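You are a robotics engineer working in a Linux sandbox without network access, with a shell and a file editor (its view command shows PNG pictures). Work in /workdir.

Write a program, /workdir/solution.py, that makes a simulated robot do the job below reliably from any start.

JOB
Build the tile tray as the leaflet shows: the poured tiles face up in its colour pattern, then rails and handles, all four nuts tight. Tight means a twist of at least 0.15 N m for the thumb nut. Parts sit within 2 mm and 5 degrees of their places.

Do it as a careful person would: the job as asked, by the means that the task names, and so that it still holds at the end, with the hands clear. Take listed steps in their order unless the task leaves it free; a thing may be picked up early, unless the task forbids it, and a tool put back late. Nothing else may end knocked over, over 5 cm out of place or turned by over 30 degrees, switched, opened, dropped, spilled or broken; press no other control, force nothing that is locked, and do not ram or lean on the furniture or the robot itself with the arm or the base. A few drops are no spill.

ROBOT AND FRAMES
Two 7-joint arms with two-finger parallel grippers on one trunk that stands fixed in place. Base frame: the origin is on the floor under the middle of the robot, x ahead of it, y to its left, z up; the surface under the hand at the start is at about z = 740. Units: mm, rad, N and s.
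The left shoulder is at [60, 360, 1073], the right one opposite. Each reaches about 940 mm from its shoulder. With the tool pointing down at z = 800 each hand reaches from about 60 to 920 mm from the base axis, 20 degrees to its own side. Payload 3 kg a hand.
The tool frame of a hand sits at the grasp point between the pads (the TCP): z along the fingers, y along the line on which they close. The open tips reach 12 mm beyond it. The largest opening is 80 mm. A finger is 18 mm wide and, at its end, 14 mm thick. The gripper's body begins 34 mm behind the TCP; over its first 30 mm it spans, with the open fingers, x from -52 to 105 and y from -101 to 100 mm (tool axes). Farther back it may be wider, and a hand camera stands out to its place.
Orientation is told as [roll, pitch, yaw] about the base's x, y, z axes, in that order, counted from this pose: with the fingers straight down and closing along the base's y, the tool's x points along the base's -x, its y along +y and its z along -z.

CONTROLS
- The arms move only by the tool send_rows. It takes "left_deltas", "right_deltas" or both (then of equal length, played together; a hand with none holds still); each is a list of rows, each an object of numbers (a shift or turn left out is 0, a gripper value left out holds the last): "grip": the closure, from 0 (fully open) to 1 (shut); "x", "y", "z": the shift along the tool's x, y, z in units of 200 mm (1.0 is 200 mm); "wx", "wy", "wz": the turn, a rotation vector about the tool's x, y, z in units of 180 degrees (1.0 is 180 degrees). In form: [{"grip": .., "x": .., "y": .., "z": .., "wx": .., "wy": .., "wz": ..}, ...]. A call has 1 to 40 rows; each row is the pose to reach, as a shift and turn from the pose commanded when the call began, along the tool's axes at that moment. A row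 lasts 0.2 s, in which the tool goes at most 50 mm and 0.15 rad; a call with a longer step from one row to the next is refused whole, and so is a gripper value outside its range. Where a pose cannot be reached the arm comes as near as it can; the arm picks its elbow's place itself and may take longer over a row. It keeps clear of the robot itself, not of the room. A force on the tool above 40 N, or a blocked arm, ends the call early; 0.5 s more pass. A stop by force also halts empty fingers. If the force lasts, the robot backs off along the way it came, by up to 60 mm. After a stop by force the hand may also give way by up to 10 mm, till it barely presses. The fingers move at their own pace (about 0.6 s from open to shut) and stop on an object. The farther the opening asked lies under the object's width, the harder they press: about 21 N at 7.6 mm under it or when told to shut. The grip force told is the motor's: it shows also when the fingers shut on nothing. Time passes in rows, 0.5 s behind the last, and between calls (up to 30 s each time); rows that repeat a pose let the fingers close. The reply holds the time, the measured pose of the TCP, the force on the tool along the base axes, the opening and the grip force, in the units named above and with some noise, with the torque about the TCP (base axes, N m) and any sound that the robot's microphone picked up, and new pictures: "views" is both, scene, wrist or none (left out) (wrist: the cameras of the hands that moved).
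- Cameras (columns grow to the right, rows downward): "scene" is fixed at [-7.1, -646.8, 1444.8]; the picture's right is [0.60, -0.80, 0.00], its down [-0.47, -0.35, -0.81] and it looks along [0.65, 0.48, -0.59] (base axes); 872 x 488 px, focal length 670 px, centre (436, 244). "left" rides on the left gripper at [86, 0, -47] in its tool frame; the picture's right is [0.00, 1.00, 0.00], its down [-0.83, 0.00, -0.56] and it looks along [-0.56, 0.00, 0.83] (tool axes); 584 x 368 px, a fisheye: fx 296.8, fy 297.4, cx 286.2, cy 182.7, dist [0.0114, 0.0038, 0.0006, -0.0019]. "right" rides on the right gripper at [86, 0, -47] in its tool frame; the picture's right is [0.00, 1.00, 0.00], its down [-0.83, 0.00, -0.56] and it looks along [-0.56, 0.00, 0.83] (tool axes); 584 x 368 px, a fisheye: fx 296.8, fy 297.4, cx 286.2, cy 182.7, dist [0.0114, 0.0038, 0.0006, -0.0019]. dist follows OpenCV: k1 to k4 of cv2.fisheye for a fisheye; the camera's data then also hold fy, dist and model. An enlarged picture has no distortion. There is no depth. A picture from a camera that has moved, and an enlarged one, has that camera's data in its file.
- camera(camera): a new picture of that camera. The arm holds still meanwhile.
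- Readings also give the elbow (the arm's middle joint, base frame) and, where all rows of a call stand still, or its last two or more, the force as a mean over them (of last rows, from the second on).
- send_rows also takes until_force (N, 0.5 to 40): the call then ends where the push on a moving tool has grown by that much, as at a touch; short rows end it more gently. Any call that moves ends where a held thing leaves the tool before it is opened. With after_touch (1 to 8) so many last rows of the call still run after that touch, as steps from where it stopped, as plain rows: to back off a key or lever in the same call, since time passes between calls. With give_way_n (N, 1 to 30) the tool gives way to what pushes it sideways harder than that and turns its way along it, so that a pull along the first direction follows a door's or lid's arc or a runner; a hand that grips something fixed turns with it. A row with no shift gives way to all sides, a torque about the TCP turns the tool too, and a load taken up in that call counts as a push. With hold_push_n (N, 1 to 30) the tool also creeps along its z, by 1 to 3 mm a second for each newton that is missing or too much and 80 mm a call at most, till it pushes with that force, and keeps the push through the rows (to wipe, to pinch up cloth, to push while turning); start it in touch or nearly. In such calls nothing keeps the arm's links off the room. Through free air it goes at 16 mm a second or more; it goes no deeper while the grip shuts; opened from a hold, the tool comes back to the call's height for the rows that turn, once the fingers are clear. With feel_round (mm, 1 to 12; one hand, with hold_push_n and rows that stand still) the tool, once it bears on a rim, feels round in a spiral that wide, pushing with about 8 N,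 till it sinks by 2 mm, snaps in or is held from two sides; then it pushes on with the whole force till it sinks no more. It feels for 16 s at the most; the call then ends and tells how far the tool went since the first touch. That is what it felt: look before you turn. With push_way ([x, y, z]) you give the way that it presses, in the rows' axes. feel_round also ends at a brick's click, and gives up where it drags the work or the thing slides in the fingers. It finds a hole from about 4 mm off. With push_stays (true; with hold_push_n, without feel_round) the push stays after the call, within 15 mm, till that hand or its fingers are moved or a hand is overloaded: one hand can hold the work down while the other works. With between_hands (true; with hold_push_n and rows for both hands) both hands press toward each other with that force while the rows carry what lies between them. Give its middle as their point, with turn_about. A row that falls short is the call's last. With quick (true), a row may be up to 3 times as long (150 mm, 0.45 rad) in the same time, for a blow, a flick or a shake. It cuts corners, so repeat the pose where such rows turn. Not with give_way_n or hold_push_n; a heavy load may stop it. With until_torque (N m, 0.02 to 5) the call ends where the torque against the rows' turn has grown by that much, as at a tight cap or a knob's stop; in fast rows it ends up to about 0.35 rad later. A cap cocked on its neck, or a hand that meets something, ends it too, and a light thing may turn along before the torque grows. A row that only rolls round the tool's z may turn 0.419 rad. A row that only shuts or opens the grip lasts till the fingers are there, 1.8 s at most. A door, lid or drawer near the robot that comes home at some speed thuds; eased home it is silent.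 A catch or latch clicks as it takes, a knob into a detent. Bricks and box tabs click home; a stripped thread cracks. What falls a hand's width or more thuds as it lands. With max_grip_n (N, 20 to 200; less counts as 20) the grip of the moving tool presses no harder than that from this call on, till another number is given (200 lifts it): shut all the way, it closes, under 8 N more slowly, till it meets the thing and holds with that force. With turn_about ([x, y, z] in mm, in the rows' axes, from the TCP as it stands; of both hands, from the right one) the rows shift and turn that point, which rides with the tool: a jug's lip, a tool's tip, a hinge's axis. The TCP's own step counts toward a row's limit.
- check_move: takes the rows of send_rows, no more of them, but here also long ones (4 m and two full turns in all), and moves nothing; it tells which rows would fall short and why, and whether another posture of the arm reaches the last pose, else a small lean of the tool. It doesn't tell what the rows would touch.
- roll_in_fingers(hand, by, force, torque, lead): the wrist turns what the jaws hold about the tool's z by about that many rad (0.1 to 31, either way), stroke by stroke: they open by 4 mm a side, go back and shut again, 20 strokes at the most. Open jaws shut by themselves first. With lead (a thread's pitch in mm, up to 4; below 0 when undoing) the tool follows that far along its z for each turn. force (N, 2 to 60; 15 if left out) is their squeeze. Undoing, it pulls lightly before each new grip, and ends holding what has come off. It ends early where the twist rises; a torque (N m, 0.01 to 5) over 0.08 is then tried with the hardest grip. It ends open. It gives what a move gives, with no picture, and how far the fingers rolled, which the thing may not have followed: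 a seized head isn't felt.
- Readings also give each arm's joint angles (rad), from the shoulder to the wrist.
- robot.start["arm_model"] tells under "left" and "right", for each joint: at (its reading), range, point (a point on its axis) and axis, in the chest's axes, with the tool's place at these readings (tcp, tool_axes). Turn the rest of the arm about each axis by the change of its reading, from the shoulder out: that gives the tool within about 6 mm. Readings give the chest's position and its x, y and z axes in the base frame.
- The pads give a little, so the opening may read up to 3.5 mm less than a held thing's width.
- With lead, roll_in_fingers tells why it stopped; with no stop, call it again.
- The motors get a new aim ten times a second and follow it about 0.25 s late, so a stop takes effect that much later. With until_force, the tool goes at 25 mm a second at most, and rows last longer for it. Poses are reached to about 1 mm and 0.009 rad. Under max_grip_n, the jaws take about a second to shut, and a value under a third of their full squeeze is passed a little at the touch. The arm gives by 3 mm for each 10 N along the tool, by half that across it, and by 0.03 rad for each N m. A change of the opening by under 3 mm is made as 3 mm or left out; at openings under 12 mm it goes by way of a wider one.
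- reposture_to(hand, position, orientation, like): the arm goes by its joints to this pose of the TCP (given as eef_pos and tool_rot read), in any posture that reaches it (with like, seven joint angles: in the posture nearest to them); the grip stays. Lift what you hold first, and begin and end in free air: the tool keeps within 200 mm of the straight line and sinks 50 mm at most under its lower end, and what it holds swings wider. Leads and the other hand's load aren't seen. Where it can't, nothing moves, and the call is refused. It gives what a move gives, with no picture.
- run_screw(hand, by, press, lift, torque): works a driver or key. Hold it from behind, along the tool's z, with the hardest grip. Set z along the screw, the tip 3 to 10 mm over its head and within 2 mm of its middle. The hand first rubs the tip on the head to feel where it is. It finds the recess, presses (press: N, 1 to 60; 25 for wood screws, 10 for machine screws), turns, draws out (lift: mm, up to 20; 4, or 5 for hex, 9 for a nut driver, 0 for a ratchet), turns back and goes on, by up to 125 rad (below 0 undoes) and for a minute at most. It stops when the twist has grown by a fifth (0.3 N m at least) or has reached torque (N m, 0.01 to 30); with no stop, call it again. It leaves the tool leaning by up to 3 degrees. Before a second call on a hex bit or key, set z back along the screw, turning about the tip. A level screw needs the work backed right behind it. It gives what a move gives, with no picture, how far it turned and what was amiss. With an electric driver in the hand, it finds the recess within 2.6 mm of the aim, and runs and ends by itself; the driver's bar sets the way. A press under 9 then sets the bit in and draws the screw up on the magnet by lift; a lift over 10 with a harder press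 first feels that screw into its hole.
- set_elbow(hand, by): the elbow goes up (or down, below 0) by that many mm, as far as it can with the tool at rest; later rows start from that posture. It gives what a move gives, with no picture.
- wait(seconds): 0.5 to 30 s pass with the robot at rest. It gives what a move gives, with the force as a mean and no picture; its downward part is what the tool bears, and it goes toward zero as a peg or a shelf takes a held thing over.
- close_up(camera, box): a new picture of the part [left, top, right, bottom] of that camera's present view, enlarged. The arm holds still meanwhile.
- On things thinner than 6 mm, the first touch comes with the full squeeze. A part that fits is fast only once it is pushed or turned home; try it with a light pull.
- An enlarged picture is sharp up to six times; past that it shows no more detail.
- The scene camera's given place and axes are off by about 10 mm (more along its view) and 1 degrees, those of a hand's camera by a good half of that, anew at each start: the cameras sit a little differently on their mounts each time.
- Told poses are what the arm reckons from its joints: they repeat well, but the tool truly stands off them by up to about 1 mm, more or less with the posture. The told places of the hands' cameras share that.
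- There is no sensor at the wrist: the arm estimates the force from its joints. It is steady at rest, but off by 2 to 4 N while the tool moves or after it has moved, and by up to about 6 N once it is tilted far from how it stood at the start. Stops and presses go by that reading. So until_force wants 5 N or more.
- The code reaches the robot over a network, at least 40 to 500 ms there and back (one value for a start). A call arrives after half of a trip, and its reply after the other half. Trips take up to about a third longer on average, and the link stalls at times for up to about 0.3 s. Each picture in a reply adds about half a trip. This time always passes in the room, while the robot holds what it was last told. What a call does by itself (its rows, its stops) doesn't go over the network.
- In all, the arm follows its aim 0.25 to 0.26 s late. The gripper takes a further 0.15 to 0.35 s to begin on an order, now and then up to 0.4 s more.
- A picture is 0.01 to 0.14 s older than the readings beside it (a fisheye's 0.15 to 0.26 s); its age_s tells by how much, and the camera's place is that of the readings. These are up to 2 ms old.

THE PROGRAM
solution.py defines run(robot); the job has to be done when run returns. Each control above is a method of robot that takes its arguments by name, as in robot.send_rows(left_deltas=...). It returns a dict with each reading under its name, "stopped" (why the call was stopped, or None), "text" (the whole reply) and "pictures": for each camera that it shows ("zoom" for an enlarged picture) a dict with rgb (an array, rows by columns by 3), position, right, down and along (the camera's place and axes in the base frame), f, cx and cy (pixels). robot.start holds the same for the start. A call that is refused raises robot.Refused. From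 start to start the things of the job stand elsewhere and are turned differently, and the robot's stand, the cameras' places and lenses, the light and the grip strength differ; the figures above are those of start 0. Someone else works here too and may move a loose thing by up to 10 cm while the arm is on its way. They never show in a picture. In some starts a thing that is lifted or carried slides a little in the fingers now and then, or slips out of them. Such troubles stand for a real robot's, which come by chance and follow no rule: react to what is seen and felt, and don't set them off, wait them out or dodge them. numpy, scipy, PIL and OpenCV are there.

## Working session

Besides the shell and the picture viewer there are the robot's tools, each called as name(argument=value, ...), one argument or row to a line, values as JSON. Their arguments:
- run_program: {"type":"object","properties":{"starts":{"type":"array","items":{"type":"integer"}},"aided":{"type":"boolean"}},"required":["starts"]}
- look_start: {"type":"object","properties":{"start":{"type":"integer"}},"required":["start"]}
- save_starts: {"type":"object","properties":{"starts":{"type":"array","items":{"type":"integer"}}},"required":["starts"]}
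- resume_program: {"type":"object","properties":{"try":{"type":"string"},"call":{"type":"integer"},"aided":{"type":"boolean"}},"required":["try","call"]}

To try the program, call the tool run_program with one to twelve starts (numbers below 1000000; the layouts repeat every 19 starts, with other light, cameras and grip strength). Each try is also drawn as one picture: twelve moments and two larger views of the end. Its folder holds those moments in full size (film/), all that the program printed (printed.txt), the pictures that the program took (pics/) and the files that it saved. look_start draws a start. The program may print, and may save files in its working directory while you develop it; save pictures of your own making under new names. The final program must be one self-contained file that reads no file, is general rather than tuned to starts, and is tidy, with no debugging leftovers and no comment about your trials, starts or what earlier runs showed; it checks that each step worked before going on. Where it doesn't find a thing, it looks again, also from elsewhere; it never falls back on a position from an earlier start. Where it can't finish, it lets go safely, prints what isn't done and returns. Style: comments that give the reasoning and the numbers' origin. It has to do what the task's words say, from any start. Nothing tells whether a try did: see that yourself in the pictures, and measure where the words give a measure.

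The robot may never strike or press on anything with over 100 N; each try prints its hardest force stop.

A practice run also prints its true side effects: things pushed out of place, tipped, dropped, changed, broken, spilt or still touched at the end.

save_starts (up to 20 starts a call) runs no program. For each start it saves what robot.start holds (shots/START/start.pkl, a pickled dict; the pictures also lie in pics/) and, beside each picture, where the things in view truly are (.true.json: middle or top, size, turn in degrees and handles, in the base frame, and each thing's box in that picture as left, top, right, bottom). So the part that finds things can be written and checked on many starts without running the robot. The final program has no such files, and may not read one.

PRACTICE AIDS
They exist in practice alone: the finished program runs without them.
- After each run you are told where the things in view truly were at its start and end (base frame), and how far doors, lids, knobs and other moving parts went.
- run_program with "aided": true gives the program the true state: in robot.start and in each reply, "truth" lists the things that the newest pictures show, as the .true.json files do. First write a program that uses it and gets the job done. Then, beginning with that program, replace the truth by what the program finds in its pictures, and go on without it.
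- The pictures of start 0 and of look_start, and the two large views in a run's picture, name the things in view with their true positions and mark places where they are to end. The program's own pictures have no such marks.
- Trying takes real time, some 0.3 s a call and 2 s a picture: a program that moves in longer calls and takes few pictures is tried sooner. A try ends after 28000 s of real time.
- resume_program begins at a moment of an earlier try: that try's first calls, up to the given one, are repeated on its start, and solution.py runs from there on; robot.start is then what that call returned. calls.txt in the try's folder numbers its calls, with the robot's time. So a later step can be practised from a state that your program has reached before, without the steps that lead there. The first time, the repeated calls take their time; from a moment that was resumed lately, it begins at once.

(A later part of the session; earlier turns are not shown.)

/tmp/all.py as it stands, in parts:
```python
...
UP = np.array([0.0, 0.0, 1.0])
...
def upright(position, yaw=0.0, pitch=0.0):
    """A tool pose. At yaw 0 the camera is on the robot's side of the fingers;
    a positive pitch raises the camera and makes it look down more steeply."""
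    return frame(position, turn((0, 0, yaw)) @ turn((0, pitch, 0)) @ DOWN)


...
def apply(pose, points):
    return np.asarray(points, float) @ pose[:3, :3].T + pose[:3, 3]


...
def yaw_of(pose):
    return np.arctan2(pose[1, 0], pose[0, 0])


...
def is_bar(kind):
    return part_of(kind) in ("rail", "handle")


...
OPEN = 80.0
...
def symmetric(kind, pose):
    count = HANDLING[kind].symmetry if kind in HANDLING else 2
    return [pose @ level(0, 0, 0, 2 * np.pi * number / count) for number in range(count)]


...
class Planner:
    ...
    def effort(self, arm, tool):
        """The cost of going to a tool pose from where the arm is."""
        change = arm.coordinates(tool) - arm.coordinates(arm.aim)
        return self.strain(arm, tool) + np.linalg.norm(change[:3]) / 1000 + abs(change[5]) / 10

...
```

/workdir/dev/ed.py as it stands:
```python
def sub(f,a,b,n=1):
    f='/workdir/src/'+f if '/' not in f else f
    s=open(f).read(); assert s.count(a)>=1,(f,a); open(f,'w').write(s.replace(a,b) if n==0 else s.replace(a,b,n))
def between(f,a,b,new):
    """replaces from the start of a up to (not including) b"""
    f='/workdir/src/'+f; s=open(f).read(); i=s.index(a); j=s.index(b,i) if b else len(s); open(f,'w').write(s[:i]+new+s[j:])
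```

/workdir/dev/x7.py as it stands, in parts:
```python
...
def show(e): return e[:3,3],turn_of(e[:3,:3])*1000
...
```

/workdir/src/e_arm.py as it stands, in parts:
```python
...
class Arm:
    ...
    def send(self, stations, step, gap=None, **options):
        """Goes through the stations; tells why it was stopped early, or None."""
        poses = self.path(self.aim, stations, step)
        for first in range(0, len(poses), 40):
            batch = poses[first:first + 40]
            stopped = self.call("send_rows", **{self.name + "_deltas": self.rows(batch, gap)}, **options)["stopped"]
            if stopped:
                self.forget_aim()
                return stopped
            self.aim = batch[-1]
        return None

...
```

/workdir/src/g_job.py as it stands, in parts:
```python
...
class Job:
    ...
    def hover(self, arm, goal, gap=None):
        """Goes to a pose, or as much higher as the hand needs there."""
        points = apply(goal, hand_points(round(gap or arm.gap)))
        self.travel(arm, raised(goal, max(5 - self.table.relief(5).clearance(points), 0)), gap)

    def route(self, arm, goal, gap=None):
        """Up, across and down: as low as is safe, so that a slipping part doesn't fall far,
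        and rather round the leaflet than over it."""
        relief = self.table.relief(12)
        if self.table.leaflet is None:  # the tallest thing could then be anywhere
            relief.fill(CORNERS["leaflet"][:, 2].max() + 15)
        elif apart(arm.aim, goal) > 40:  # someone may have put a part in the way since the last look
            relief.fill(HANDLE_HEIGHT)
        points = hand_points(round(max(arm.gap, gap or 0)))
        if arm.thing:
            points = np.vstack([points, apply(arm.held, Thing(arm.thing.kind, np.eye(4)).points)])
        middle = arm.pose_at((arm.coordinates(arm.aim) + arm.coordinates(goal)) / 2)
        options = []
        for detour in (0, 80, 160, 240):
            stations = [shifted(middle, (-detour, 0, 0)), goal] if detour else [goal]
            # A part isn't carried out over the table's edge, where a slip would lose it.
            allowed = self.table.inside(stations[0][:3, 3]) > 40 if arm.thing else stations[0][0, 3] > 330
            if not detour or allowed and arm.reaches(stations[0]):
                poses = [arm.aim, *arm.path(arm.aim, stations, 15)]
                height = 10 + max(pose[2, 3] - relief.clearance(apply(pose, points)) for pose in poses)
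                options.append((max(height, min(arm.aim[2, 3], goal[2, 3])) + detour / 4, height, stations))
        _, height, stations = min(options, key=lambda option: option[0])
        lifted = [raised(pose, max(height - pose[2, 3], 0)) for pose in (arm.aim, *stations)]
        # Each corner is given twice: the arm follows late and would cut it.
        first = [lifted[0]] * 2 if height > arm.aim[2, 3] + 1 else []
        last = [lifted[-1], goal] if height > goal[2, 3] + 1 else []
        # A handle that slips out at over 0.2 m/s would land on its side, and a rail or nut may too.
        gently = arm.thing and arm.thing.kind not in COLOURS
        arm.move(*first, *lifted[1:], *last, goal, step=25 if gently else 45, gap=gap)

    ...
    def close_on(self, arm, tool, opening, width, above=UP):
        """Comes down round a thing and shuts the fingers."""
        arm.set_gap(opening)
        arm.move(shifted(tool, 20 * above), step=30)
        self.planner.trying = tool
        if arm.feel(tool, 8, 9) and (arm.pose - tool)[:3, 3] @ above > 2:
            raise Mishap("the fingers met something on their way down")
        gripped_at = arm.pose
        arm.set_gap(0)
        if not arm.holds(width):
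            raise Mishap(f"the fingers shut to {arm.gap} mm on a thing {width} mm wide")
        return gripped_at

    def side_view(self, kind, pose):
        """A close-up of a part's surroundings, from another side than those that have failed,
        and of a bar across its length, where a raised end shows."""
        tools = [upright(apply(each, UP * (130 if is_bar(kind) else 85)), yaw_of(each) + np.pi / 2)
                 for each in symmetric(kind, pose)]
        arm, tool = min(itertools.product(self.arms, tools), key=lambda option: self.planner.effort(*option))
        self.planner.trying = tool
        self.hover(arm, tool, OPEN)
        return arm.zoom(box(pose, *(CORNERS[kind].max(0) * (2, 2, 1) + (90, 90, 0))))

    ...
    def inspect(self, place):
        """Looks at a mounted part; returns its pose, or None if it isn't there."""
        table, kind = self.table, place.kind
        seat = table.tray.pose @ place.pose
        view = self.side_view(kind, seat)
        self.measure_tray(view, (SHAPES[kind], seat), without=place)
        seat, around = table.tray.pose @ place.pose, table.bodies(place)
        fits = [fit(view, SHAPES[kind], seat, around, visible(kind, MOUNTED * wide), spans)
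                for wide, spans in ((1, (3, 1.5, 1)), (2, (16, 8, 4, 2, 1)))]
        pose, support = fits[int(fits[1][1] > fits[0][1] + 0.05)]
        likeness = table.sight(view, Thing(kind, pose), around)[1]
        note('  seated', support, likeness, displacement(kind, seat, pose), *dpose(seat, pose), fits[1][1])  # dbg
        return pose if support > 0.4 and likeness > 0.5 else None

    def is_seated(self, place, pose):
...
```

View /workdir/view/a.png

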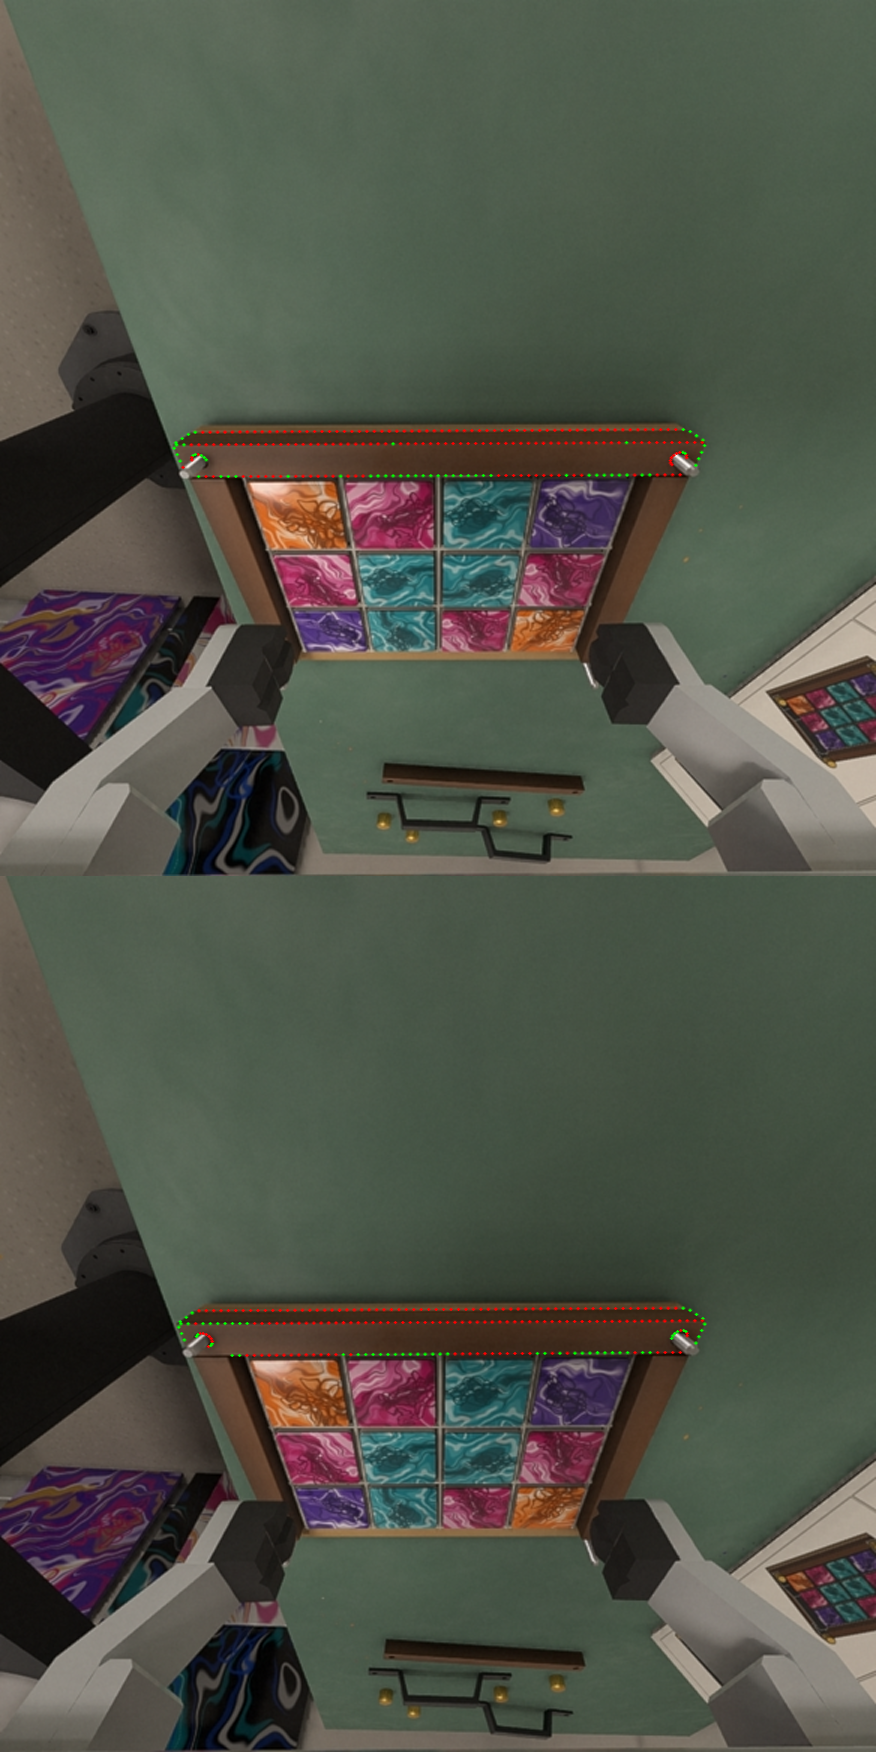

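```bash
cd /workdir && cat > /tmp/e9.py <<'EOF'
from ed import *
sub('g_job.py','''        return pose if support > 0.4 and likeness > 0.5 else None
''','''        # Seen from outside, a rail's dark side hardly stands out from the board's: a quarter of its edges show.
        return pose if support > (0.15 if likeness > 0.85 else 0.4) and likeness > 0.5 else None
''')
between('g_job.py','''        tools = [upright(apply(each''','''        self.planner.trying = tool
        self.hover(arm, tool, OPEN)''','''        options = []
        for arm, each, swing in itertools.product(self.arms, symmetric(kind, pose), (0, 0.5, -0.5)):
            tool = upright(apply(each, UP * (130 if is_bar(kind) else 85)), yaw_of(each) + np.pi / 2 + swing)
            options.append((self.planner.effort(arm, tool) + 2 * abs(swing), arm, tool))
        _, arm, tool = min(options, key=lambda option: option[0])
''')
EOF
dev/py /tmp/e9.py; grep -A70 "PLACE 5 " runs/041_start316/trace.txt | grep -E "^## (pick|set down|!!!|===|  seated|drag|  lowered|  again|  held|  picked|  tray)|until" | sed 's/send_rows//' | cut -c1-110 | head -20; echo; grep -B7 -A1 -m1 "passed its limit" runs/041_start320/trace.txt | cut -c1-130; echo;  grep -B9 -m1 "MISHAP" runs/041_start321/trace.txt | cut -c1-130; grep -A30 -m1 "MISHAP" runs/041_start321/trace.txt | grep -m1 "## pick"; for f in runs/041*/trace.txt; do awk '/=== PLACE/{p=$4} /seated/{ if(p<12) print $3, $4, $5}' $f; done | sort -n | awk 'NR<=3{print} {if($3>m)m=$3} END{print NR, m}'
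```

```text
## === PLACE 5 teal
## pick teal left [736.67 247.62 740.  ] cost 0.30 lean 0.00 swing 0.45
150  left_=3 until=9 (0.7) 227.1 [736.4, 247.9, 753.9] [-0.002, 0.002, 0.106] [-2.5, -1.7, 1.3] 64.0 0.1
##   picked 0.74 [-0.4   0.4  -0.04] [ 0. -0. -1.]
##   held 0.75 0.75 [-0.02  0.02 -0.38] [  0. -16.   0.]
##   held 0.98 0.98 [-0.03  0.01  0.04] [-0.  1.  0.]
##   tray 0.97 [671.2   59.79 739.52] 94.05 moved 0.71
158  left_=1 until=7 (1.2) 239.1 [673.0, 32.9, 773.3] [-0.002, 0.003, -1.501] [-2.8, -0.6, 4.0] 47.3 23.8
##   lowered 6.85 [ 0.32 -0.42  0.86] [2. 1. 1.]
##   held 0.94 0.94 [-0.06  0.01  0.07] [0. 1. 0.]
##   tray 0.84 [670.91  59.83 740.1 ] 94.03 moved 0.68
##   seated 0.83 0.84 4.64 [-2.53  0.55  0.68] [ 23. 122. -10.] 0.82
##   tray 0.81 [670.76  60.38 740.16] 94.08 moved 0.68
##   seated 0.80 0.96 12.88 [-2.34  6.23  8.24] [ 90. -17.  17.] 0.83
169  left_=9 until=6 (1.2) 255.7 [668.1, 31.1, 773.9] [0.0, 0.0, 0.002] [-0.6, -0.1, 1.3] 0.0 18.7
## !!! MISHAP the fingertips didn't meet the part's top
##   tray 0.78 [669.18  60.38 739.28] 94.09 moved 1.84
##   seated 0.87 0.96 1.95 [-0.43 -0.72 -1.5 ] [-11.   0.   0.] 0.82
## === PLACE 6 teal
## pick teal right [488.39 185.31 740.  ] cost 0.26 lean 0.00 swing 0.01

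##   held 0.89 0.90 [ 0.03 -0.01 -0.09] [ 0. -3. -0.]
##   tray 0.81 [584.03 -16.7  739.89] 171.52 moved 0.35
313 send_rows left_=4 (1.7) 420.0 [565.9, 39.7, 777.4] [0.0, 0.0, -1.723] [-0.6, -1.9, -0.9] 47.2 36.0
314 send_rows left_=1 until=7 (0.9) 420.9 [566.1, 39.8, 773.3] [0.0, 0.0, -1.723] [-0.7, -2.1, 0.7] 47.2 36.5
##   lowered 6.29 [0.4  0.26 0.5 ] [0. 2. 3.]
315 close_up camer=left box=[159, 224, 434, 361] (1.1)
##   held 0.87 0.88 [ 0.01  0.   -0.09] [-0. -3. -0.]
316 send_rows left_=1 (2.0) 422.4 [566.0, 39.8, 773.3] [0.002, 0.0, -1.723] [-0.9, -1.7, 0.6] 56.2 0.0 stopped in row 1 (left hand
317 send_rows left_=1 (0.8) 423.2 [566.4, 40.1, 798.2] [0.0, 0.0, -1.723] [0.7, -1.8, 0.2] 56.2 0.1

## pick magenta left [566.86 178.8  740.  ] cost 0.00 lean 0.00 swing 0.26
34 send_rows left_=11 (3.0) 58.5 [566.7, 179.2, 829.1] [0.003, 0.002, 0.051] [1.0, -1.9, -1.0] 79.9 0.0
35 camera camer=left (1.1)
36 close_up camer=left box=[206, 105, 368, 237] (1.3)
##   part True [567.12 179.7  739.38] 2.34 moved [ 0.26  0.9  -0.62]
37 send_rows left_=1 (1.1) 60.2 [566.8, 179.2, 829.1] [0.003, 0.002, 0.049] [1.1, -1.9, -0.8] 63.9 0.0
38 send_rows left_=2 (1.0) 61.3 [567.0, 179.6, 774.1] [0.0, 0.0, 0.04] [0.2, -1.6, 1.3] 63.9 0.1
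39 send_rows left_=3 until=9 (0.9) 62.7 [566.6, 179.9, 753.2] [0.0, 0.0, 0.04] [0.7, 0.3, -0.2] 63.9 0.0
40 send_rows left_=1 (0.8) 64.1 [566.7, 180.0, 753.4] [0.0, 0.0, 0.04] [0.8, 0.2, -0.3] 0.0 17.7
## !!! MISHAP the fingers shut to 0.0 mm on a thing 48.0 mm wide
0.76 0.80 1.15
0.80 0.96 12.88
0.83 0.84 4.64
134 12.88
```

```bash
cd /workdir && cat dev/build.py && cat src/0_head.py && wc -l src/*.py && python3 dev/build.py final && wc solution.py
```

```text
import sys,glob,pickle,base64,re,os
def source(dev=True):
    s=''.join(open(f).read() for f in sorted(glob.glob('/workdir/src/*.py')))
    if dev: return s+open('/workdir/dev/rec.py').read()
    out=[]; dedent=False
    for l in s.split('\n'):
        if l.endswith('# dbg'):
            dedent=l.split('#')[0].rstrip().endswith(':') and l.strip().startswith('if'); continue
        out.append(l[2:] if dedent else l); dedent=False
    return '\n'.join(out)
if __name__=='__main__':
    a=sys.argv[1:]; s=source(a[:1]!=['final'])
    for x in a:
        if x.startswith('resume='):
            run,n=x[7:].split(':'); states=pickle.load(open(glob.glob(f'/workdir/runs/{run}*/log.pkl')[0],'rb'))[1]
            s+=f'\nRESUMES.append({base64.b64encode(pickle.dumps((int(n),states[int(n)])))!r})\n'
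        if x.startswith('stop='): s+=f'\nSTOP_AFTER={x[5:]}\n'
        if x.startswith('with='): s+='\n'+open(x[5:]).read()
    compile(s,'solution.py','exec'); open('/workdir/solution.py','w').write(s)
"""Builds the poured tile tray."""

import itertools
from collections import Counter, namedtuple
from contextlib import suppress
from functools import cached_property, lru_cache

import cv2
import numpy as np
from scipy import ndimage
from scipy.optimize import least_squares
from scipy.spatial.transform import Rotation

# Typical colours of each material as the hand cameras show them: facing up, in shade, and
# further ones such as pale marbling or glare. Only their ratios to the table's are used.
PALETTE = {
    "table": ((105, 135, 108), (105, 135, 108), (45, 60, 46), (70, 92, 72), (165, 188, 162)),
    "wood": ((185, 148, 92), (125, 103, 52)),
    "white": ((193, 190, 175), (150, 147, 130), (125, 122, 115), (240, 236, 218)),
    "walnut": ((125, 88, 64), (62, 48, 34)),
    "strap": ((58, 56, 54), (32, 33, 30), (80, 78, 76)),
    "brass": ((160, 130, 42), (160, 130, 42), (215, 172, 62), (110, 95, 25), (240, 215, 110)),
    "orange": ((215, 130, 60), (215, 130, 60), (160, 85, 35)),
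    "magenta": ((190, 65, 110), (190, 65, 110), (205, 130, 155), (120, 30, 65)),
    "teal": ((55, 145, 148), (55, 145, 148), (125, 180, 178), (25, 85, 90)),
    "purple": ((110, 72, 150), (110, 72, 150), (150, 125, 175), (60, 40, 100)),
    # These only serve to predict edges: no pixel is sorted under them.
    "steel": ((175, 172, 162), (175, 172, 162)),
    "hole": ((25, 17, 12), (25, 17, 12)),
    "paper": ((200, 195, 180), (200, 195, 180)),
    "robot": ((60, 60, 60), (60, 60, 60)),
}
MATERIAL = {name: number for number, name in enumerate(PALETTE)}
    33 src/0_head.py
   147 src/a_geometry.py
   136 src/b_parts.py
   237 src/c_camera.py
   363 src/d_table.py
   214 src/e_arm.py
   359 src/f_plan.py
   719 src/g_job.py
  2208 total
  2173  13824 112837 solution.py
```

```bash
cd /workdir && cat src/a_geometry.py src/b_parts.py src/c_camera.py
```

```text
# ----------------------------------------------------------------------------
# Poses (4 x 4 matrices, mm)
# ----------------------------------------------------------------------------

# The tool's axes with the fingers straight down and closing along the base's y.
DOWN = np.diag([-1.0, 1.0, -1.0])
UP = np.array([0.0, 0.0, 1.0])


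def frame(position=(0, 0, 0), axes=None):
    pose = np.eye(4)
    pose[:3, 3] = position
    if axes is not None:
        pose[:3, :3] = axes
    return pose


def turn(vector):
    """The rotation matrix of a rotation vector."""
    return cv2.Rodrigues(np.asarray(vector, float))[0]


def turn_of(axes):
    """The rotation vector of a rotation matrix."""
    return Rotation.from_matrix(axes).as_rotvec()


def level(x, y, z, yaw=0.0):
    """The pose of a thing that lies level."""
    return frame((x, y, z), turn((0, 0, yaw)))


def upright(position, yaw=0.0, pitch=0.0):
    """A tool pose. At yaw 0 the camera is on the robot's side of the fingers;
    a positive pitch raises the camera and makes it look down more steeply."""
    return frame(position, turn((0, 0, yaw)) @ turn((0, pitch, 0)) @ DOWN)


def inverse(pose):
    return frame(-pose[:3, :3].T @ pose[:3, 3], pose[:3, :3].T)


def apply(pose, points):
    return np.asarray(points, float) @ pose[:3, :3].T + pose[:3, 3]


def shifted(pose, shift):
    return frame(pose[:3, 3] + shift, pose[:3, :3])


def raised(pose, height):
    return shifted(pose, UP * height)


def yaw_of(pose):
    return np.arctan2(pose[1, 0], pose[0, 0])


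def tilt_of(pose):
    return np.arccos(np.clip(pose[2, 2], -1, 1))


def wrap(angle, period=2 * np.pi):
    return (angle + period / 2) % period - period / 2


def unit(vector):
    return vector / np.maximum(np.linalg.norm(vector, axis=-1, keepdims=True), 1e-9)


def apart(a, b):
    """The level distance between two poses."""
    return float(np.linalg.norm(a[:2, 3] - b[:2, 3]))


# ----------------------------------------------------------------------------
# Shapes: lists of convex solids whose faces carry a material
# ----------------------------------------------------------------------------

class Solid:
    """A convex body between two rings of corners."""

    def __init__(self, first, second, material):
        count = len(first)
        self.corners = np.vstack([first, second]).astype(float)
        faces = [[i, (i + 1) % count, count + (i + 1) % count, count + i] for i in range(count)]
        faces += [list(range(count)), list(range(count, 2 * count))]
        self.material = material
        self.middle = self.corners.mean(0)
        self.radius = np.linalg.norm(self.corners - self.middle, axis=1).max()
        planes, faces_at = [], {}
        for index, face in enumerate(faces):
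            ring = self.corners[face]
            normal = unit(np.cross(ring, np.roll(ring, -1, 0)).sum(0))
            normal *= np.sign(normal @ (ring[0] - self.middle))
            planes.append([*normal, normal @ ring[0]])
            for pair in zip(face, face[1:] + face[:1]):
                faces_at.setdefault(tuple(sorted(pair)), []).append(index)
        self.planes = np.array(planes)
        self.edges = np.array(list(faces_at))
        self.edge_faces = np.array(list(faces_at.values()))

    def moved(self, pose):
        return Solid(*np.split(apply(pose, self.corners), 2), self.material)

    def looks(self, pose):
        """For each face its row of TINTS: faces that don't point up lie in shade."""
        return 2 * MATERIAL[self.material] + (self.planes[:, :3] @ pose[2, :3] < 0.5)

    def entry(self, eye, rays):
        """How far each ray goes till it enters (inf if it misses), and through which face."""
        slope = rays @ self.planes[:, :3].T
        slope[np.abs(slope) < 1e-9] = 1e-9
        reach = (self.planes[:, 3] - self.planes[:, :3] @ eye) / slope
        entering = np.where(slope < 0, reach, -np.inf)
        near, far = entering.max(1), np.where(slope > 0, reach, np.inf).min(1)
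        return np.where((near < far) & (near > 0), near, np.inf), entering.argmax(1)

    def top(self, pose, spots, margin):
        """The height of the solid, grown by `margin`, over level spots (-inf beside it)."""
        normals = self.planes[:, :3] @ pose[:3, :3].T
        sideways = np.linalg.norm(normals[:, :2], axis=1)
        room = self.planes[:, 3] + normals @ pose[:3, 3] + margin * sideways - spots @ normals[:, :2].T
        rise = np.where(np.abs(normals[:, 2]) < 1e-6, 1e-6, normals[:, 2])
        top, bottom = (room / rise)[:, rise > 0].min(1), (room / rise)[:, rise < 0].max(1)
        return np.where(top >= bottom, top, -np.inf)


def prism(outline, z0, z1, material, taper=1.0):
    outline = np.asarray(outline, float)
    middle = outline.mean(0)
    return Solid(np.insert(outline, 2, z0, 1), np.insert(middle + (outline - middle) * taper, 2, z1, 1), material)


def rectangle(length, width, x=0.0, y=0.0):
    return np.array([[-1, -1], [1, -1], [1, 1], [-1, 1]]) * [length / 2, width / 2] + [x, y]


def circle(diameter, x=0.0, y=0.0, count=20):
    angles = np.arange(count) * 2 * np.pi / count
    return np.column_stack([np.cos(angles), np.sin(angles)]) * diameter / 2 + [x, y]


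def extruded(profile, axis, start, end, material):
    """A bar along x (axis 0) or y (axis 1) with a profile given as (across, z)."""
    profile = np.asarray(profile, float)
    return Solid(np.insert(profile, axis, start, 1), np.insert(profile, axis, end, 1), material)


# ----------------------------------------------------------------------------
# The kit, as measured in calibrated close-ups. Each part's origin is the middle of
# its underside, with x along its length.
# ----------------------------------------------------------------------------

TABLE_Z = 740.0
FLOOR = 12.0                 # the base board's top over the table: 10 mm on 2 mm feet
PITCH = 53.0                 # of the pockets; 4 mm ridges leave 49 mm for a 48 mm tile
STUD_X, STUD_Y, STUD_TOP = 119.0, 93.0, 41.0
TILE_WIDTH, TILE_HEIGHT = 48.0, 8.4
RAIL_HEIGHT, HANDLE_HEIGHT, HANDLE_FOOT, BAR_WIDTH = 16.0, 35.5, 4.0, 18.0
NUT_WIDTH, NUT_HEIGHT = 21.0, 15.0
STUDS = [level(end * STUD_X, side * STUD_Y, 0) for end, side in ((-1, 1), (1, -1), (1, 1), (-1, -1))]
TIP = 12.0                   # the fingertips reach this far beyond the TCP

# The leaflet's rows in the order of its steps 2 to 4, each from left to right. Half a turn
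# of the tray gives the same pattern, so either long side may count as the back.
PATTERN = (("orange", "magenta", "teal", "purple"),
           ("magenta", "teal", "teal", "magenta"),
           ("purple", "teal", "magenta", "orange"))
COLOURS = ("orange", "magenta", "teal", "purple")


def tray_shape():
    floor = FLOOR - 0.2
    shape = [prism(rectangle(257.8, 204.2), 1.7, floor, "wood")]
    ridge = np.array([[-2, 0], [2, 0], [2, 4.2], [1, 5.9], [-1, 5.9], [-2, 4.2]]) + [0, floor]
    for line in np.arange(-2, 2.1) * PITCH:
        shape.append(extruded(ridge + [line, 0], 1, -1.5 * PITCH - 2, 1.5 * PITCH + 2, "white"))
    for line in np.arange(-1.5, 1.6) * PITCH:
        shape.append(extruded(ridge + [line, 0], 0, -2 * PITCH - 2, 2 * PITCH + 2, "white"))
    for end in (-1, 1):
        shape.append(prism(rectangle(19, 166, end * 119.3), floor, FLOOR + 14.5, "walnut"))
    return shape + [solid.moved(stud) for stud in STUDS for solid in stud_shape()]


def stud_shape():
    outline = circle(6.0, count=12)
    return [prism(outline, FLOOR - 0.2, STUD_TOP - 1.7, "steel"),
            prism(outline, STUD_TOP - 1.7, STUD_TOP - 0.2, "steel", taper=0.6)]


def tile_shape(colour):
    corner = np.array([[24, 21.8], [23.35, 23.35], [21.8, 24]])
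    outline = np.vstack([corner @ turn((0, 0, quarter * np.pi / 2))[:2, :2].T for quarter in range(4)])
    return [prism(outline, 0.2, TILE_HEIGHT - 0.6, "white"), prism(outline, TILE_HEIGHT - 0.6, TILE_HEIGHT, colour)]


def rail_shape():
    holes = [prism(circle(7.6, end * STUD_X, 0, 16), -0.02, RAIL_HEIGHT - 0.08, "hole") for end in (-1, 1)]
    return [prism(rectangle(257.6, 17.7), 0, RAIL_HEIGHT - 0.1, "walnut"), *holes]


def handle_shape():
    shape = [prism(rectangle(100, 17.8), HANDLE_HEIGHT - 5, HANDLE_HEIGHT, "strap")]
    for end in (-1, 1):
        riser = np.array([[59.9, HANDLE_FOOT], [53.9, HANDLE_FOOT], [42.8, 34.5], [49.8, 34.5]]) * [end, 1]
        shape.append(prism(rectangle(47.6, 17.8, end * 77.7), 0, HANDLE_FOOT, "strap"))
        shape.append(extruded(riser, 1, -8.9, 8.9, "strap"))
    return shape


def nut_shape():
    return [prism(circle(19.8, count=24), 0, 0.5, "brass", taper=20.8 / 19.8),
            prism(circle(20.8, count=24), 0.5, 12.8, "brass"), prism(circle(17.8, count=24), 12.8, 15, "brass")]


def leaflet_shape(lean):
    """The sheet, 420 x 300 mm, with the room above its stand's foot, which reaches 195 mm back.
    The origin is the middle of its lower edge, y points backwards."""
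    return [extruded([[0, 0], [195, 0], [195, 5], [300 * np.sin(lean), 300 * np.cos(lean)]], 0, -210, 210, "paper")]


@lru_cache(maxsize=None)
def finger_shape(gap):
    """What the hand hides from its own camera, in the tool's frame and a little oversize."""
    shape = [prism(rectangle(90, 210), -90, -31, "robot")]
    for side in (-1, 1):
        for profile in ([[0, 12.3], [15, 12.3], [15, -7], [0, -7]], [[8, -3], [15, -3], [28, -20], [28, -40], [8, -40]]):
            shape.append(extruded((np.array(profile) + [gap / 2, 0]) * [side, 1], 0, -11, 11, "robot"))
    return shape


SHAPES = {"tray": tray_shape(), "rail": rail_shape(), "handle": handle_shape(), "nut": nut_shape(),
          "leaflet": leaflet_shape(np.radians(25)), **{colour: tile_shape(colour) for colour in COLOURS}}
# A part that slips from the fingers may land on another face, and then counts as a kind of its own:
# the part that it is, and that part's pose in its frame. A fallen handle's origin lies between its
# feet, and a fallen nut's cap faces along x.
FALLEN = {
    "fallen rail": ("rail", frame((0, -RAIL_HEIGHT / 2, 8.85), turn((-np.pi / 2, 0, 0)))),
    "fallen handle": ("handle", frame((0, -HANDLE_FOOT / 2, 8.9), turn((-np.pi / 2, 0, 0)))),
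    "fallen nut": ("nut", frame((-NUT_HEIGHT / 2, 0, 10.4), turn((0, np.pi / 2, 0)))),
    "upturned nut": ("nut", frame((0, 0, NUT_HEIGHT), turn((0, np.pi, 0)))),
}
SHAPES.update({fallen: [solid.moved(pose) for solid in SHAPES[kind]] for fallen, (kind, pose) in FALLEN.items()})
CORNERS = {kind: np.vstack([solid.corners for solid in shape]) for kind, shape in SHAPES.items()}


def part_of(kind):
    return FALLEN[kind][0] if kind in FALLEN else kind


def is_bar(kind):
    return part_of(kind) in ("rail", "handle")


@lru_cache(maxsize=None)
def masking_shape(kind):
    """A box, 4 mm oversize, that covers a held part in pictures."""
    length, width, height = CORNERS[kind].max(0)
    return [prism(rectangle(2 * length + 8, 2 * width + 8), -4, height + 4, "robot")]


class Place(namedtuple("Place", "kind x y z yaw")):
    """Where a part belongs, in the tray's frame."""

    @property
    def pose(self):
        return level(*self[1:])


# In the leaflet's order: the tiles row by row, the side rails, the handles, the nuts.
PLACES = (
    [Place(colour, (column - 1.5) * PITCH, (1 - row) * PITCH, FLOOR, 0)
     for row, colours in enumerate(PATTERN) for column, colour in enumerate(colours)]
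    + [Place("rail", 0, side * STUD_Y, FLOOR, 0) for side in (1, -1)]
    + [Place("handle", end * STUD_X, 0, FLOOR + RAIL_HEIGHT, np.pi / 2) for end in (-1, 1)]
    + [Place("nut", *stud[:2, 3], FLOOR + RAIL_HEIGHT + HANDLE_FOOT, 0) for stud in STUDS])


@lru_cache(maxsize=None)
def assembly(places):
    """The tray with the parts of these places, as one shape."""
    return SHAPES["tray"] + [solid.moved(place.pose) for place in places for solid in SHAPES[place.kind]]
# ----------------------------------------------------------------------------
# Pictures
# ----------------------------------------------------------------------------

DARK = 15.0  # added to each colour channel, so that grain in the dark counts for little


class View:
    """A hand camera's picture, with the tool's pose and opening at that moment."""

    def __init__(self, picture, tool, mount, gap, green=None):
        self.rgb = np.ascontiguousarray(picture["rgb"])
        self.green = green  # the table's colour in this camera
        self.size = np.array(self.rgb.shape[1::-1])
        self.focal = np.array([picture["f"], picture.get("fy", picture["f"])], float)
        self.centre = np.array([picture["cx"], picture["cy"]], float)
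        self.dist = np.asarray(picture["dist"], float) if picture.get("model") == "fisheye" else None
        self.tool = tool
        self.hand = [(finger_shape(round(gap)), tool)]  # the bodies that ride with the camera
        self.pose = tool @ mount  # the camera's

    @property
    def eye(self):
        return self.pose[:3, 3]

    def _bend(self, angle):
        square, k = angle * angle, self.dist
        return 1 + square * (k[0] + square * (k[1] + square * (k[2] + square * k[3])))

    def project(self, points):
        local = (np.asarray(points, float) - self.eye) @ self.pose[:3, :3]
        if self.dist is None:
            scale = 1 / np.maximum(local[..., 2], 1e-3)
        else:
            radius = np.hypot(local[..., 0], local[..., 1]) + 1e-9
            angle = np.minimum(np.arctan2(radius, local[..., 2]), 1.6)
            scale = angle * self._bend(angle) / radius
        return local[..., :2] * scale[..., None] * self.focal + self.centre

    def rays(self, pixels):
        flat = (np.asarray(pixels, float) - self.centre) / self.focal
        if self.dist is None:
            ahead = np.ones(flat.shape[:-1])
        else:
            bent = angle = np.hypot(flat[..., 0], flat[..., 1]) + 1e-9
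            for _ in range(3):
                angle = bent / self._bend(angle)
            ahead = bent / np.tan(angle)
        return unit(np.concatenate([flat, ahead[..., None]], -1)) @ self.pose[:3, :3].T

    def on_level(self, pixels, z):
        rays = self.rays(pixels)
        return self.eye + rays * ((z - self.eye[2]) / np.minimum(rays[..., 2], -1e-3))[..., None]

    def shows(self, pixels, margin=2):
        inside = np.all((pixels >= margin) & (pixels <= self.size - 1 - margin), -1)
        if self.dist is not None:  # a fisheye's corners are black beyond about 325 px
            inside &= np.linalg.norm(pixels - self.centre, axis=-1) < 318 - margin
        return inside

    def colours(self, pixels):
        pixels = np.asarray(pixels, np.float32)
        return cv2.remap(self.rgb, pixels[..., 0], pixels[..., 1], cv2.INTER_LINEAR,
                         borderMode=cv2.BORDER_REPLICATE)

    def table_colour(self):
        """The commonest colour on the table's middle: it tells the camera's colour cast."""
        pixels = self.project(np.mgrid[450:850:8, -600:600:8, :1].reshape(3, -1).T + UP * TABLE_Z)
        colours = self.colours(pixels[None, self.shows(pixels)])[0]
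        hues = tint(colours)[:, :2]
        alike = np.linalg.norm(hues[::10, None] - hues, axis=-1) < 0.06
        return np.median(colours[alike[alike.sum(1).argmax()]], 0)

    @cached_property
    def materials(self):
        """For each pixel the material with the nearest typical colour."""
        smooth = cv2.GaussianBlur(self.rgb, (0, 0), 0.8)
        tints, green = tint(smooth), self.green
        for _ in range(3):  # the light differs from view to view
            near = np.linalg.norm((tints[::4, ::4] - tint(green))[..., :2], axis=-1) < 0.12
            if near.mean() > 0.05:
                green = np.median(smooth[::4, ::4][near], 0)
        numbers, colours = map(np.array, zip(*SORTED))
        typical = tint(np.minimum((colours + DARK) * (green + DARK) / (colours[0] + DARK) - DARK, 255))
        return numbers[(2 * tints @ typical.T - (typical ** 2).sum(1)).argmax(-1)]


def tint(rgb):
    """Redness, blueness and (weighted low, since shadows change it) brightness, as logarithms:
    differences between two tints don't depend on a camera's exposure and colour cast."""
    logs = np.log(np.asarray(rgb, np.float32) + DARK)
    return np.stack([logs[..., 0] - logs[..., 1], logs[..., 2] - logs[..., 1], 0.35 * logs.mean(-1)], -1)


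TINTS = tint([colours[:2] for colours in PALETTE.values()]).reshape(-1, 3)
SORTED = [(MATERIAL[name], colour) for name in list(PALETTE)[:MATERIAL["steel"]] for colour in PALETTE[name]]


# ----------------------------------------------------------------------------
# Fitting a shape's edges to a picture
# ----------------------------------------------------------------------------

def cast(scene, eye, rays):
    """Distance and look of the first thing along each ray; scene: (shape, pose) pairs."""
    depth = np.full(len(rays), np.inf)
    look = np.zeros(len(rays), int)  # the table's, where no shape is hit
    for shape, pose in scene:
        own_eye, own_rays = (eye - pose[:3, 3]) @ pose[:3, :3], rays @ pose[:3, :3]
        for solid in shape:
            toward = solid.middle - own_eye
            near = np.flatnonzero(toward @ toward - (own_rays @ toward) ** 2 < solid.radius ** 2)
            if len(near):
                reach, face = solid.entry(own_eye, own_rays[near])
                first = reach < depth[near]
                depth[near[first]], look[near[first]] = reach[first], solid.looks(pose)[face[first]]
    return depth, look


class Outline:
    """Points on those edges of a shape that a view should show as a change of colour."""

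    def __init__(self, view, shape, pose, around, spacing=5.0):
        eye = apply(inverse(pose), view.eye)
        points, tangents, owners = [], [], []
        for number, solid in enumerate(shape):
            front = (solid.planes[:, :3] @ eye > solid.planes[:, 3])[solid.edge_faces]
            looks = solid.looks(pose)[solid.edge_faces]
            wanted = (front[:, 0] != front[:, 1]) | (front.all(1) & (looks[:, 0] != looks[:, 1]))
            ends = solid.corners[solid.edges[wanted]]
            pixels = view.project(apply(pose, ends))
            counts = np.clip(np.round(np.linalg.norm(pixels[:, 1] - pixels[:, 0], axis=1) / spacing), 1, 120)
            for (a, b), count in zip(ends, counts.astype(int)):
                shares = (np.arange(count) + 0.5) / count  # of the edge's length in the picture
                shares /= shares + (1 - shares) * np.linalg.norm(b - eye) / np.linalg.norm(a - eye)
                points.append(a + (b - a) * shares[:, None])
                tangents.append(np.tile(unit(b - a), (count, 1)))
                owners.append(np.full(count, number))
        points, tangents, owners = map(np.concatenate, (points, tangents, owners))
        world = apply(pose, points)
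        pixels = view.project(world)
        along = unit(view.project(apply(pose, points + 0.1 * tangents)) - pixels)
        keep = view.shows(pixels, 5)
        points, owners, world, pixels, along = (a[keep] for a in (points, owners, world, pixels, along))
        normals = along[:, ::-1] * [1, -1]

        # What lies 1.5 px to either side tells which change to expect; fingers spoil a wider band.
        steps = np.array([0.0, -1.5, 1.5, -7.0, 7.0])[:, None, None]
        rays = view.rays(pixels + steps * normals).reshape(-1, 3)
        scene = [(shape, pose), *around, *view.hand]
        depth, look = (a.reshape(5, -1) for a in cast(scene, view.eye, rays))
        change = TINTS[look[2]] - TINTS[look[1]]
        keep = ((depth[0] > np.linalg.norm(world - view.eye, axis=1) - 1.0)
                & (look // 2 != MATERIAL["robot"]).all(0)
                & (np.linalg.norm(change, axis=1) > 0.12))
        self.view, self.distances = view, np.linalg.norm(world[keep] - view.eye, axis=1)
        self.points, self.owners, self.pixels = points[keep], owners[keep], pixels[keep]
        self.normals, self.change = normals[keep], change[keep]

    def __len__(self):
        return len(self.points)

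    def search(self, span):
        """Finds for each point the three likeliest edges within about `span` mm along its normal."""
        self.scale = self.view.focal[0] / np.median(self.distances)  # px per mm
        self.span = np.clip(span * self.scale, 3, 60)
        reach = int(np.ceil(1.3 * self.span)) + 3
        offsets = np.arange(-reach, reach + 1.0)
        line = self.pixels[:, None] + offsets[:, None] * self.normals[:, None]
        along = (self.normals[:, ::-1] * [1, -1])[:, None]
        profile = tint(np.mean([self.view.colours(line + side * along) for side in (-1.5, 0, 1.5)], 0))
        slope = ndimage.gaussian_filter1d(profile, 1.0, axis=1, order=1, mode="nearest")
        size = np.linalg.norm(self.change, axis=1)[:, None]
        rise = np.maximum(np.einsum("nsc,nc->ns", slope, self.change) / size, 0)
        rise *= self.view.shows(line)
        # A blurred step of the expected size has a slope of about 0.3 of it per pixel.
        score = np.minimum(rise / (0.3 * size), 1) * (rise / (np.linalg.norm(slope, axis=2) + 1e-6)) ** 2
        before, here, after = rise[:, :-2], rise[:, 1:-1], rise[:, 2:]
        score = score[:, 1:-1] * ((here > before) & (here >= after))
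        place = offsets[1:-1] + 0.5 * (before - after) / np.minimum(before - 2 * here + after, -1e-9)
        best = np.argsort(-score * np.exp(-0.5 * (offsets[1:-1] / reach) ** 2), axis=1)[:, :3]
        self.scores = np.take_along_axis(score, best, 1)
        self.offsets = np.clip(np.take_along_axis(place, best, 1), -reach, reach)

    def shift(self, pose):
        """How far along their normals the points move when the shape takes this pose (px)."""
        return ((self.view.project(apply(pose, self.points)) - self.pixels) * self.normals).sum(1)

    def pull(self, shift, narrow):
        """Toward which offset the edges near `shift` pull each point, and with what weight.
        As `narrow` goes from 0 to 1, "near" shrinks from the whole span to under a pixel."""
        blur = (0.7 * self.span) ** (1 - narrow) * 0.8 ** narrow
        weights = self.scores ** 2 * np.exp(-0.5 * ((self.offsets - shift[:, None]) / blur) ** 2)
        total = weights.sum(1)
        # The points of one edge share its bias, so each counts as no surer than 1.5 mm.
        return (weights * self.offsets).sum(1) / (total + 1e-9), total / (total + 0.1) / (0.5 + (1.5 * self.scale) ** 2)

    def support(self, pose):
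        """Which points have a clear edge within 1.5 px."""
        return ((np.abs(self.offsets - self.shift(pose)[:, None]) < 1.5) & (self.scores > 0.2)).any(1)


# How far a thing is likely to shift (mm) and turn (rad) along its own axes: a fit's prior.
ON_TABLE = np.array([20, 20, 0, 0, 0, 0.4])
CLOSE = np.array([20, 20, 0.7, 0, 0, 0.4])     # a close-up also shows the arm's error in height
ON_TOP = np.array([20, 20, 8, 0.35, 0.2, 0.4])  # a part that lies on other things
FREE = np.array([20, 20, 20, 0.4, 0.4, 0.4])


def nudged(pose, step):
    return pose @ frame(step[:3], turn(step[3:]))


def fit(view, shape, pose, around=(), freedom=ON_TABLE, spans=(4.0, 1.5), also=()):
    """Moves a shape onto its edges in a view (and `also` in further ones), searching `spans` (mm)
    round it in turn. Returns the pose and the share of the expected edge that was found."""
    basis = np.diag(freedom)[np.flatnonzero(freedom)]
    first, total = pose, np.zeros(len(basis))
    for span in spans:
        outlines = [Outline(each, shape, pose, around) for each in (view, *also)]
        outlines = [outline for outline in outlines if len(outline) >= 8]
        if not outlines:
            return pose, 0.0
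        slopes = []
        for outline in outlines:
            outline.search(span)
            slopes.append(np.column_stack([outline.shift(nudged(first, (total + 1e-3 * e) @ basis)) / 1e-3
                                           for e in np.eye(len(basis))]))
        step = np.zeros(len(basis))
        for share in np.repeat(np.linspace(0, 1, 7), 2):  # from a wide pull to a narrow one
            stiffness, force = np.eye(len(basis)), -total
            for outline, slope in zip(outlines, slopes):
                target, weight = outline.pull(slope @ step, share)
                stiffness, force = stiffness + slope.T * weight @ slope, force + slope.T * weight @ target
            step = np.linalg.solve(stiffness, force)
        total = total + step
        pose = nudged(first, total @ basis)
    return pose, float(np.concatenate([outline.support(pose) for outline in outlines]).mean())
```

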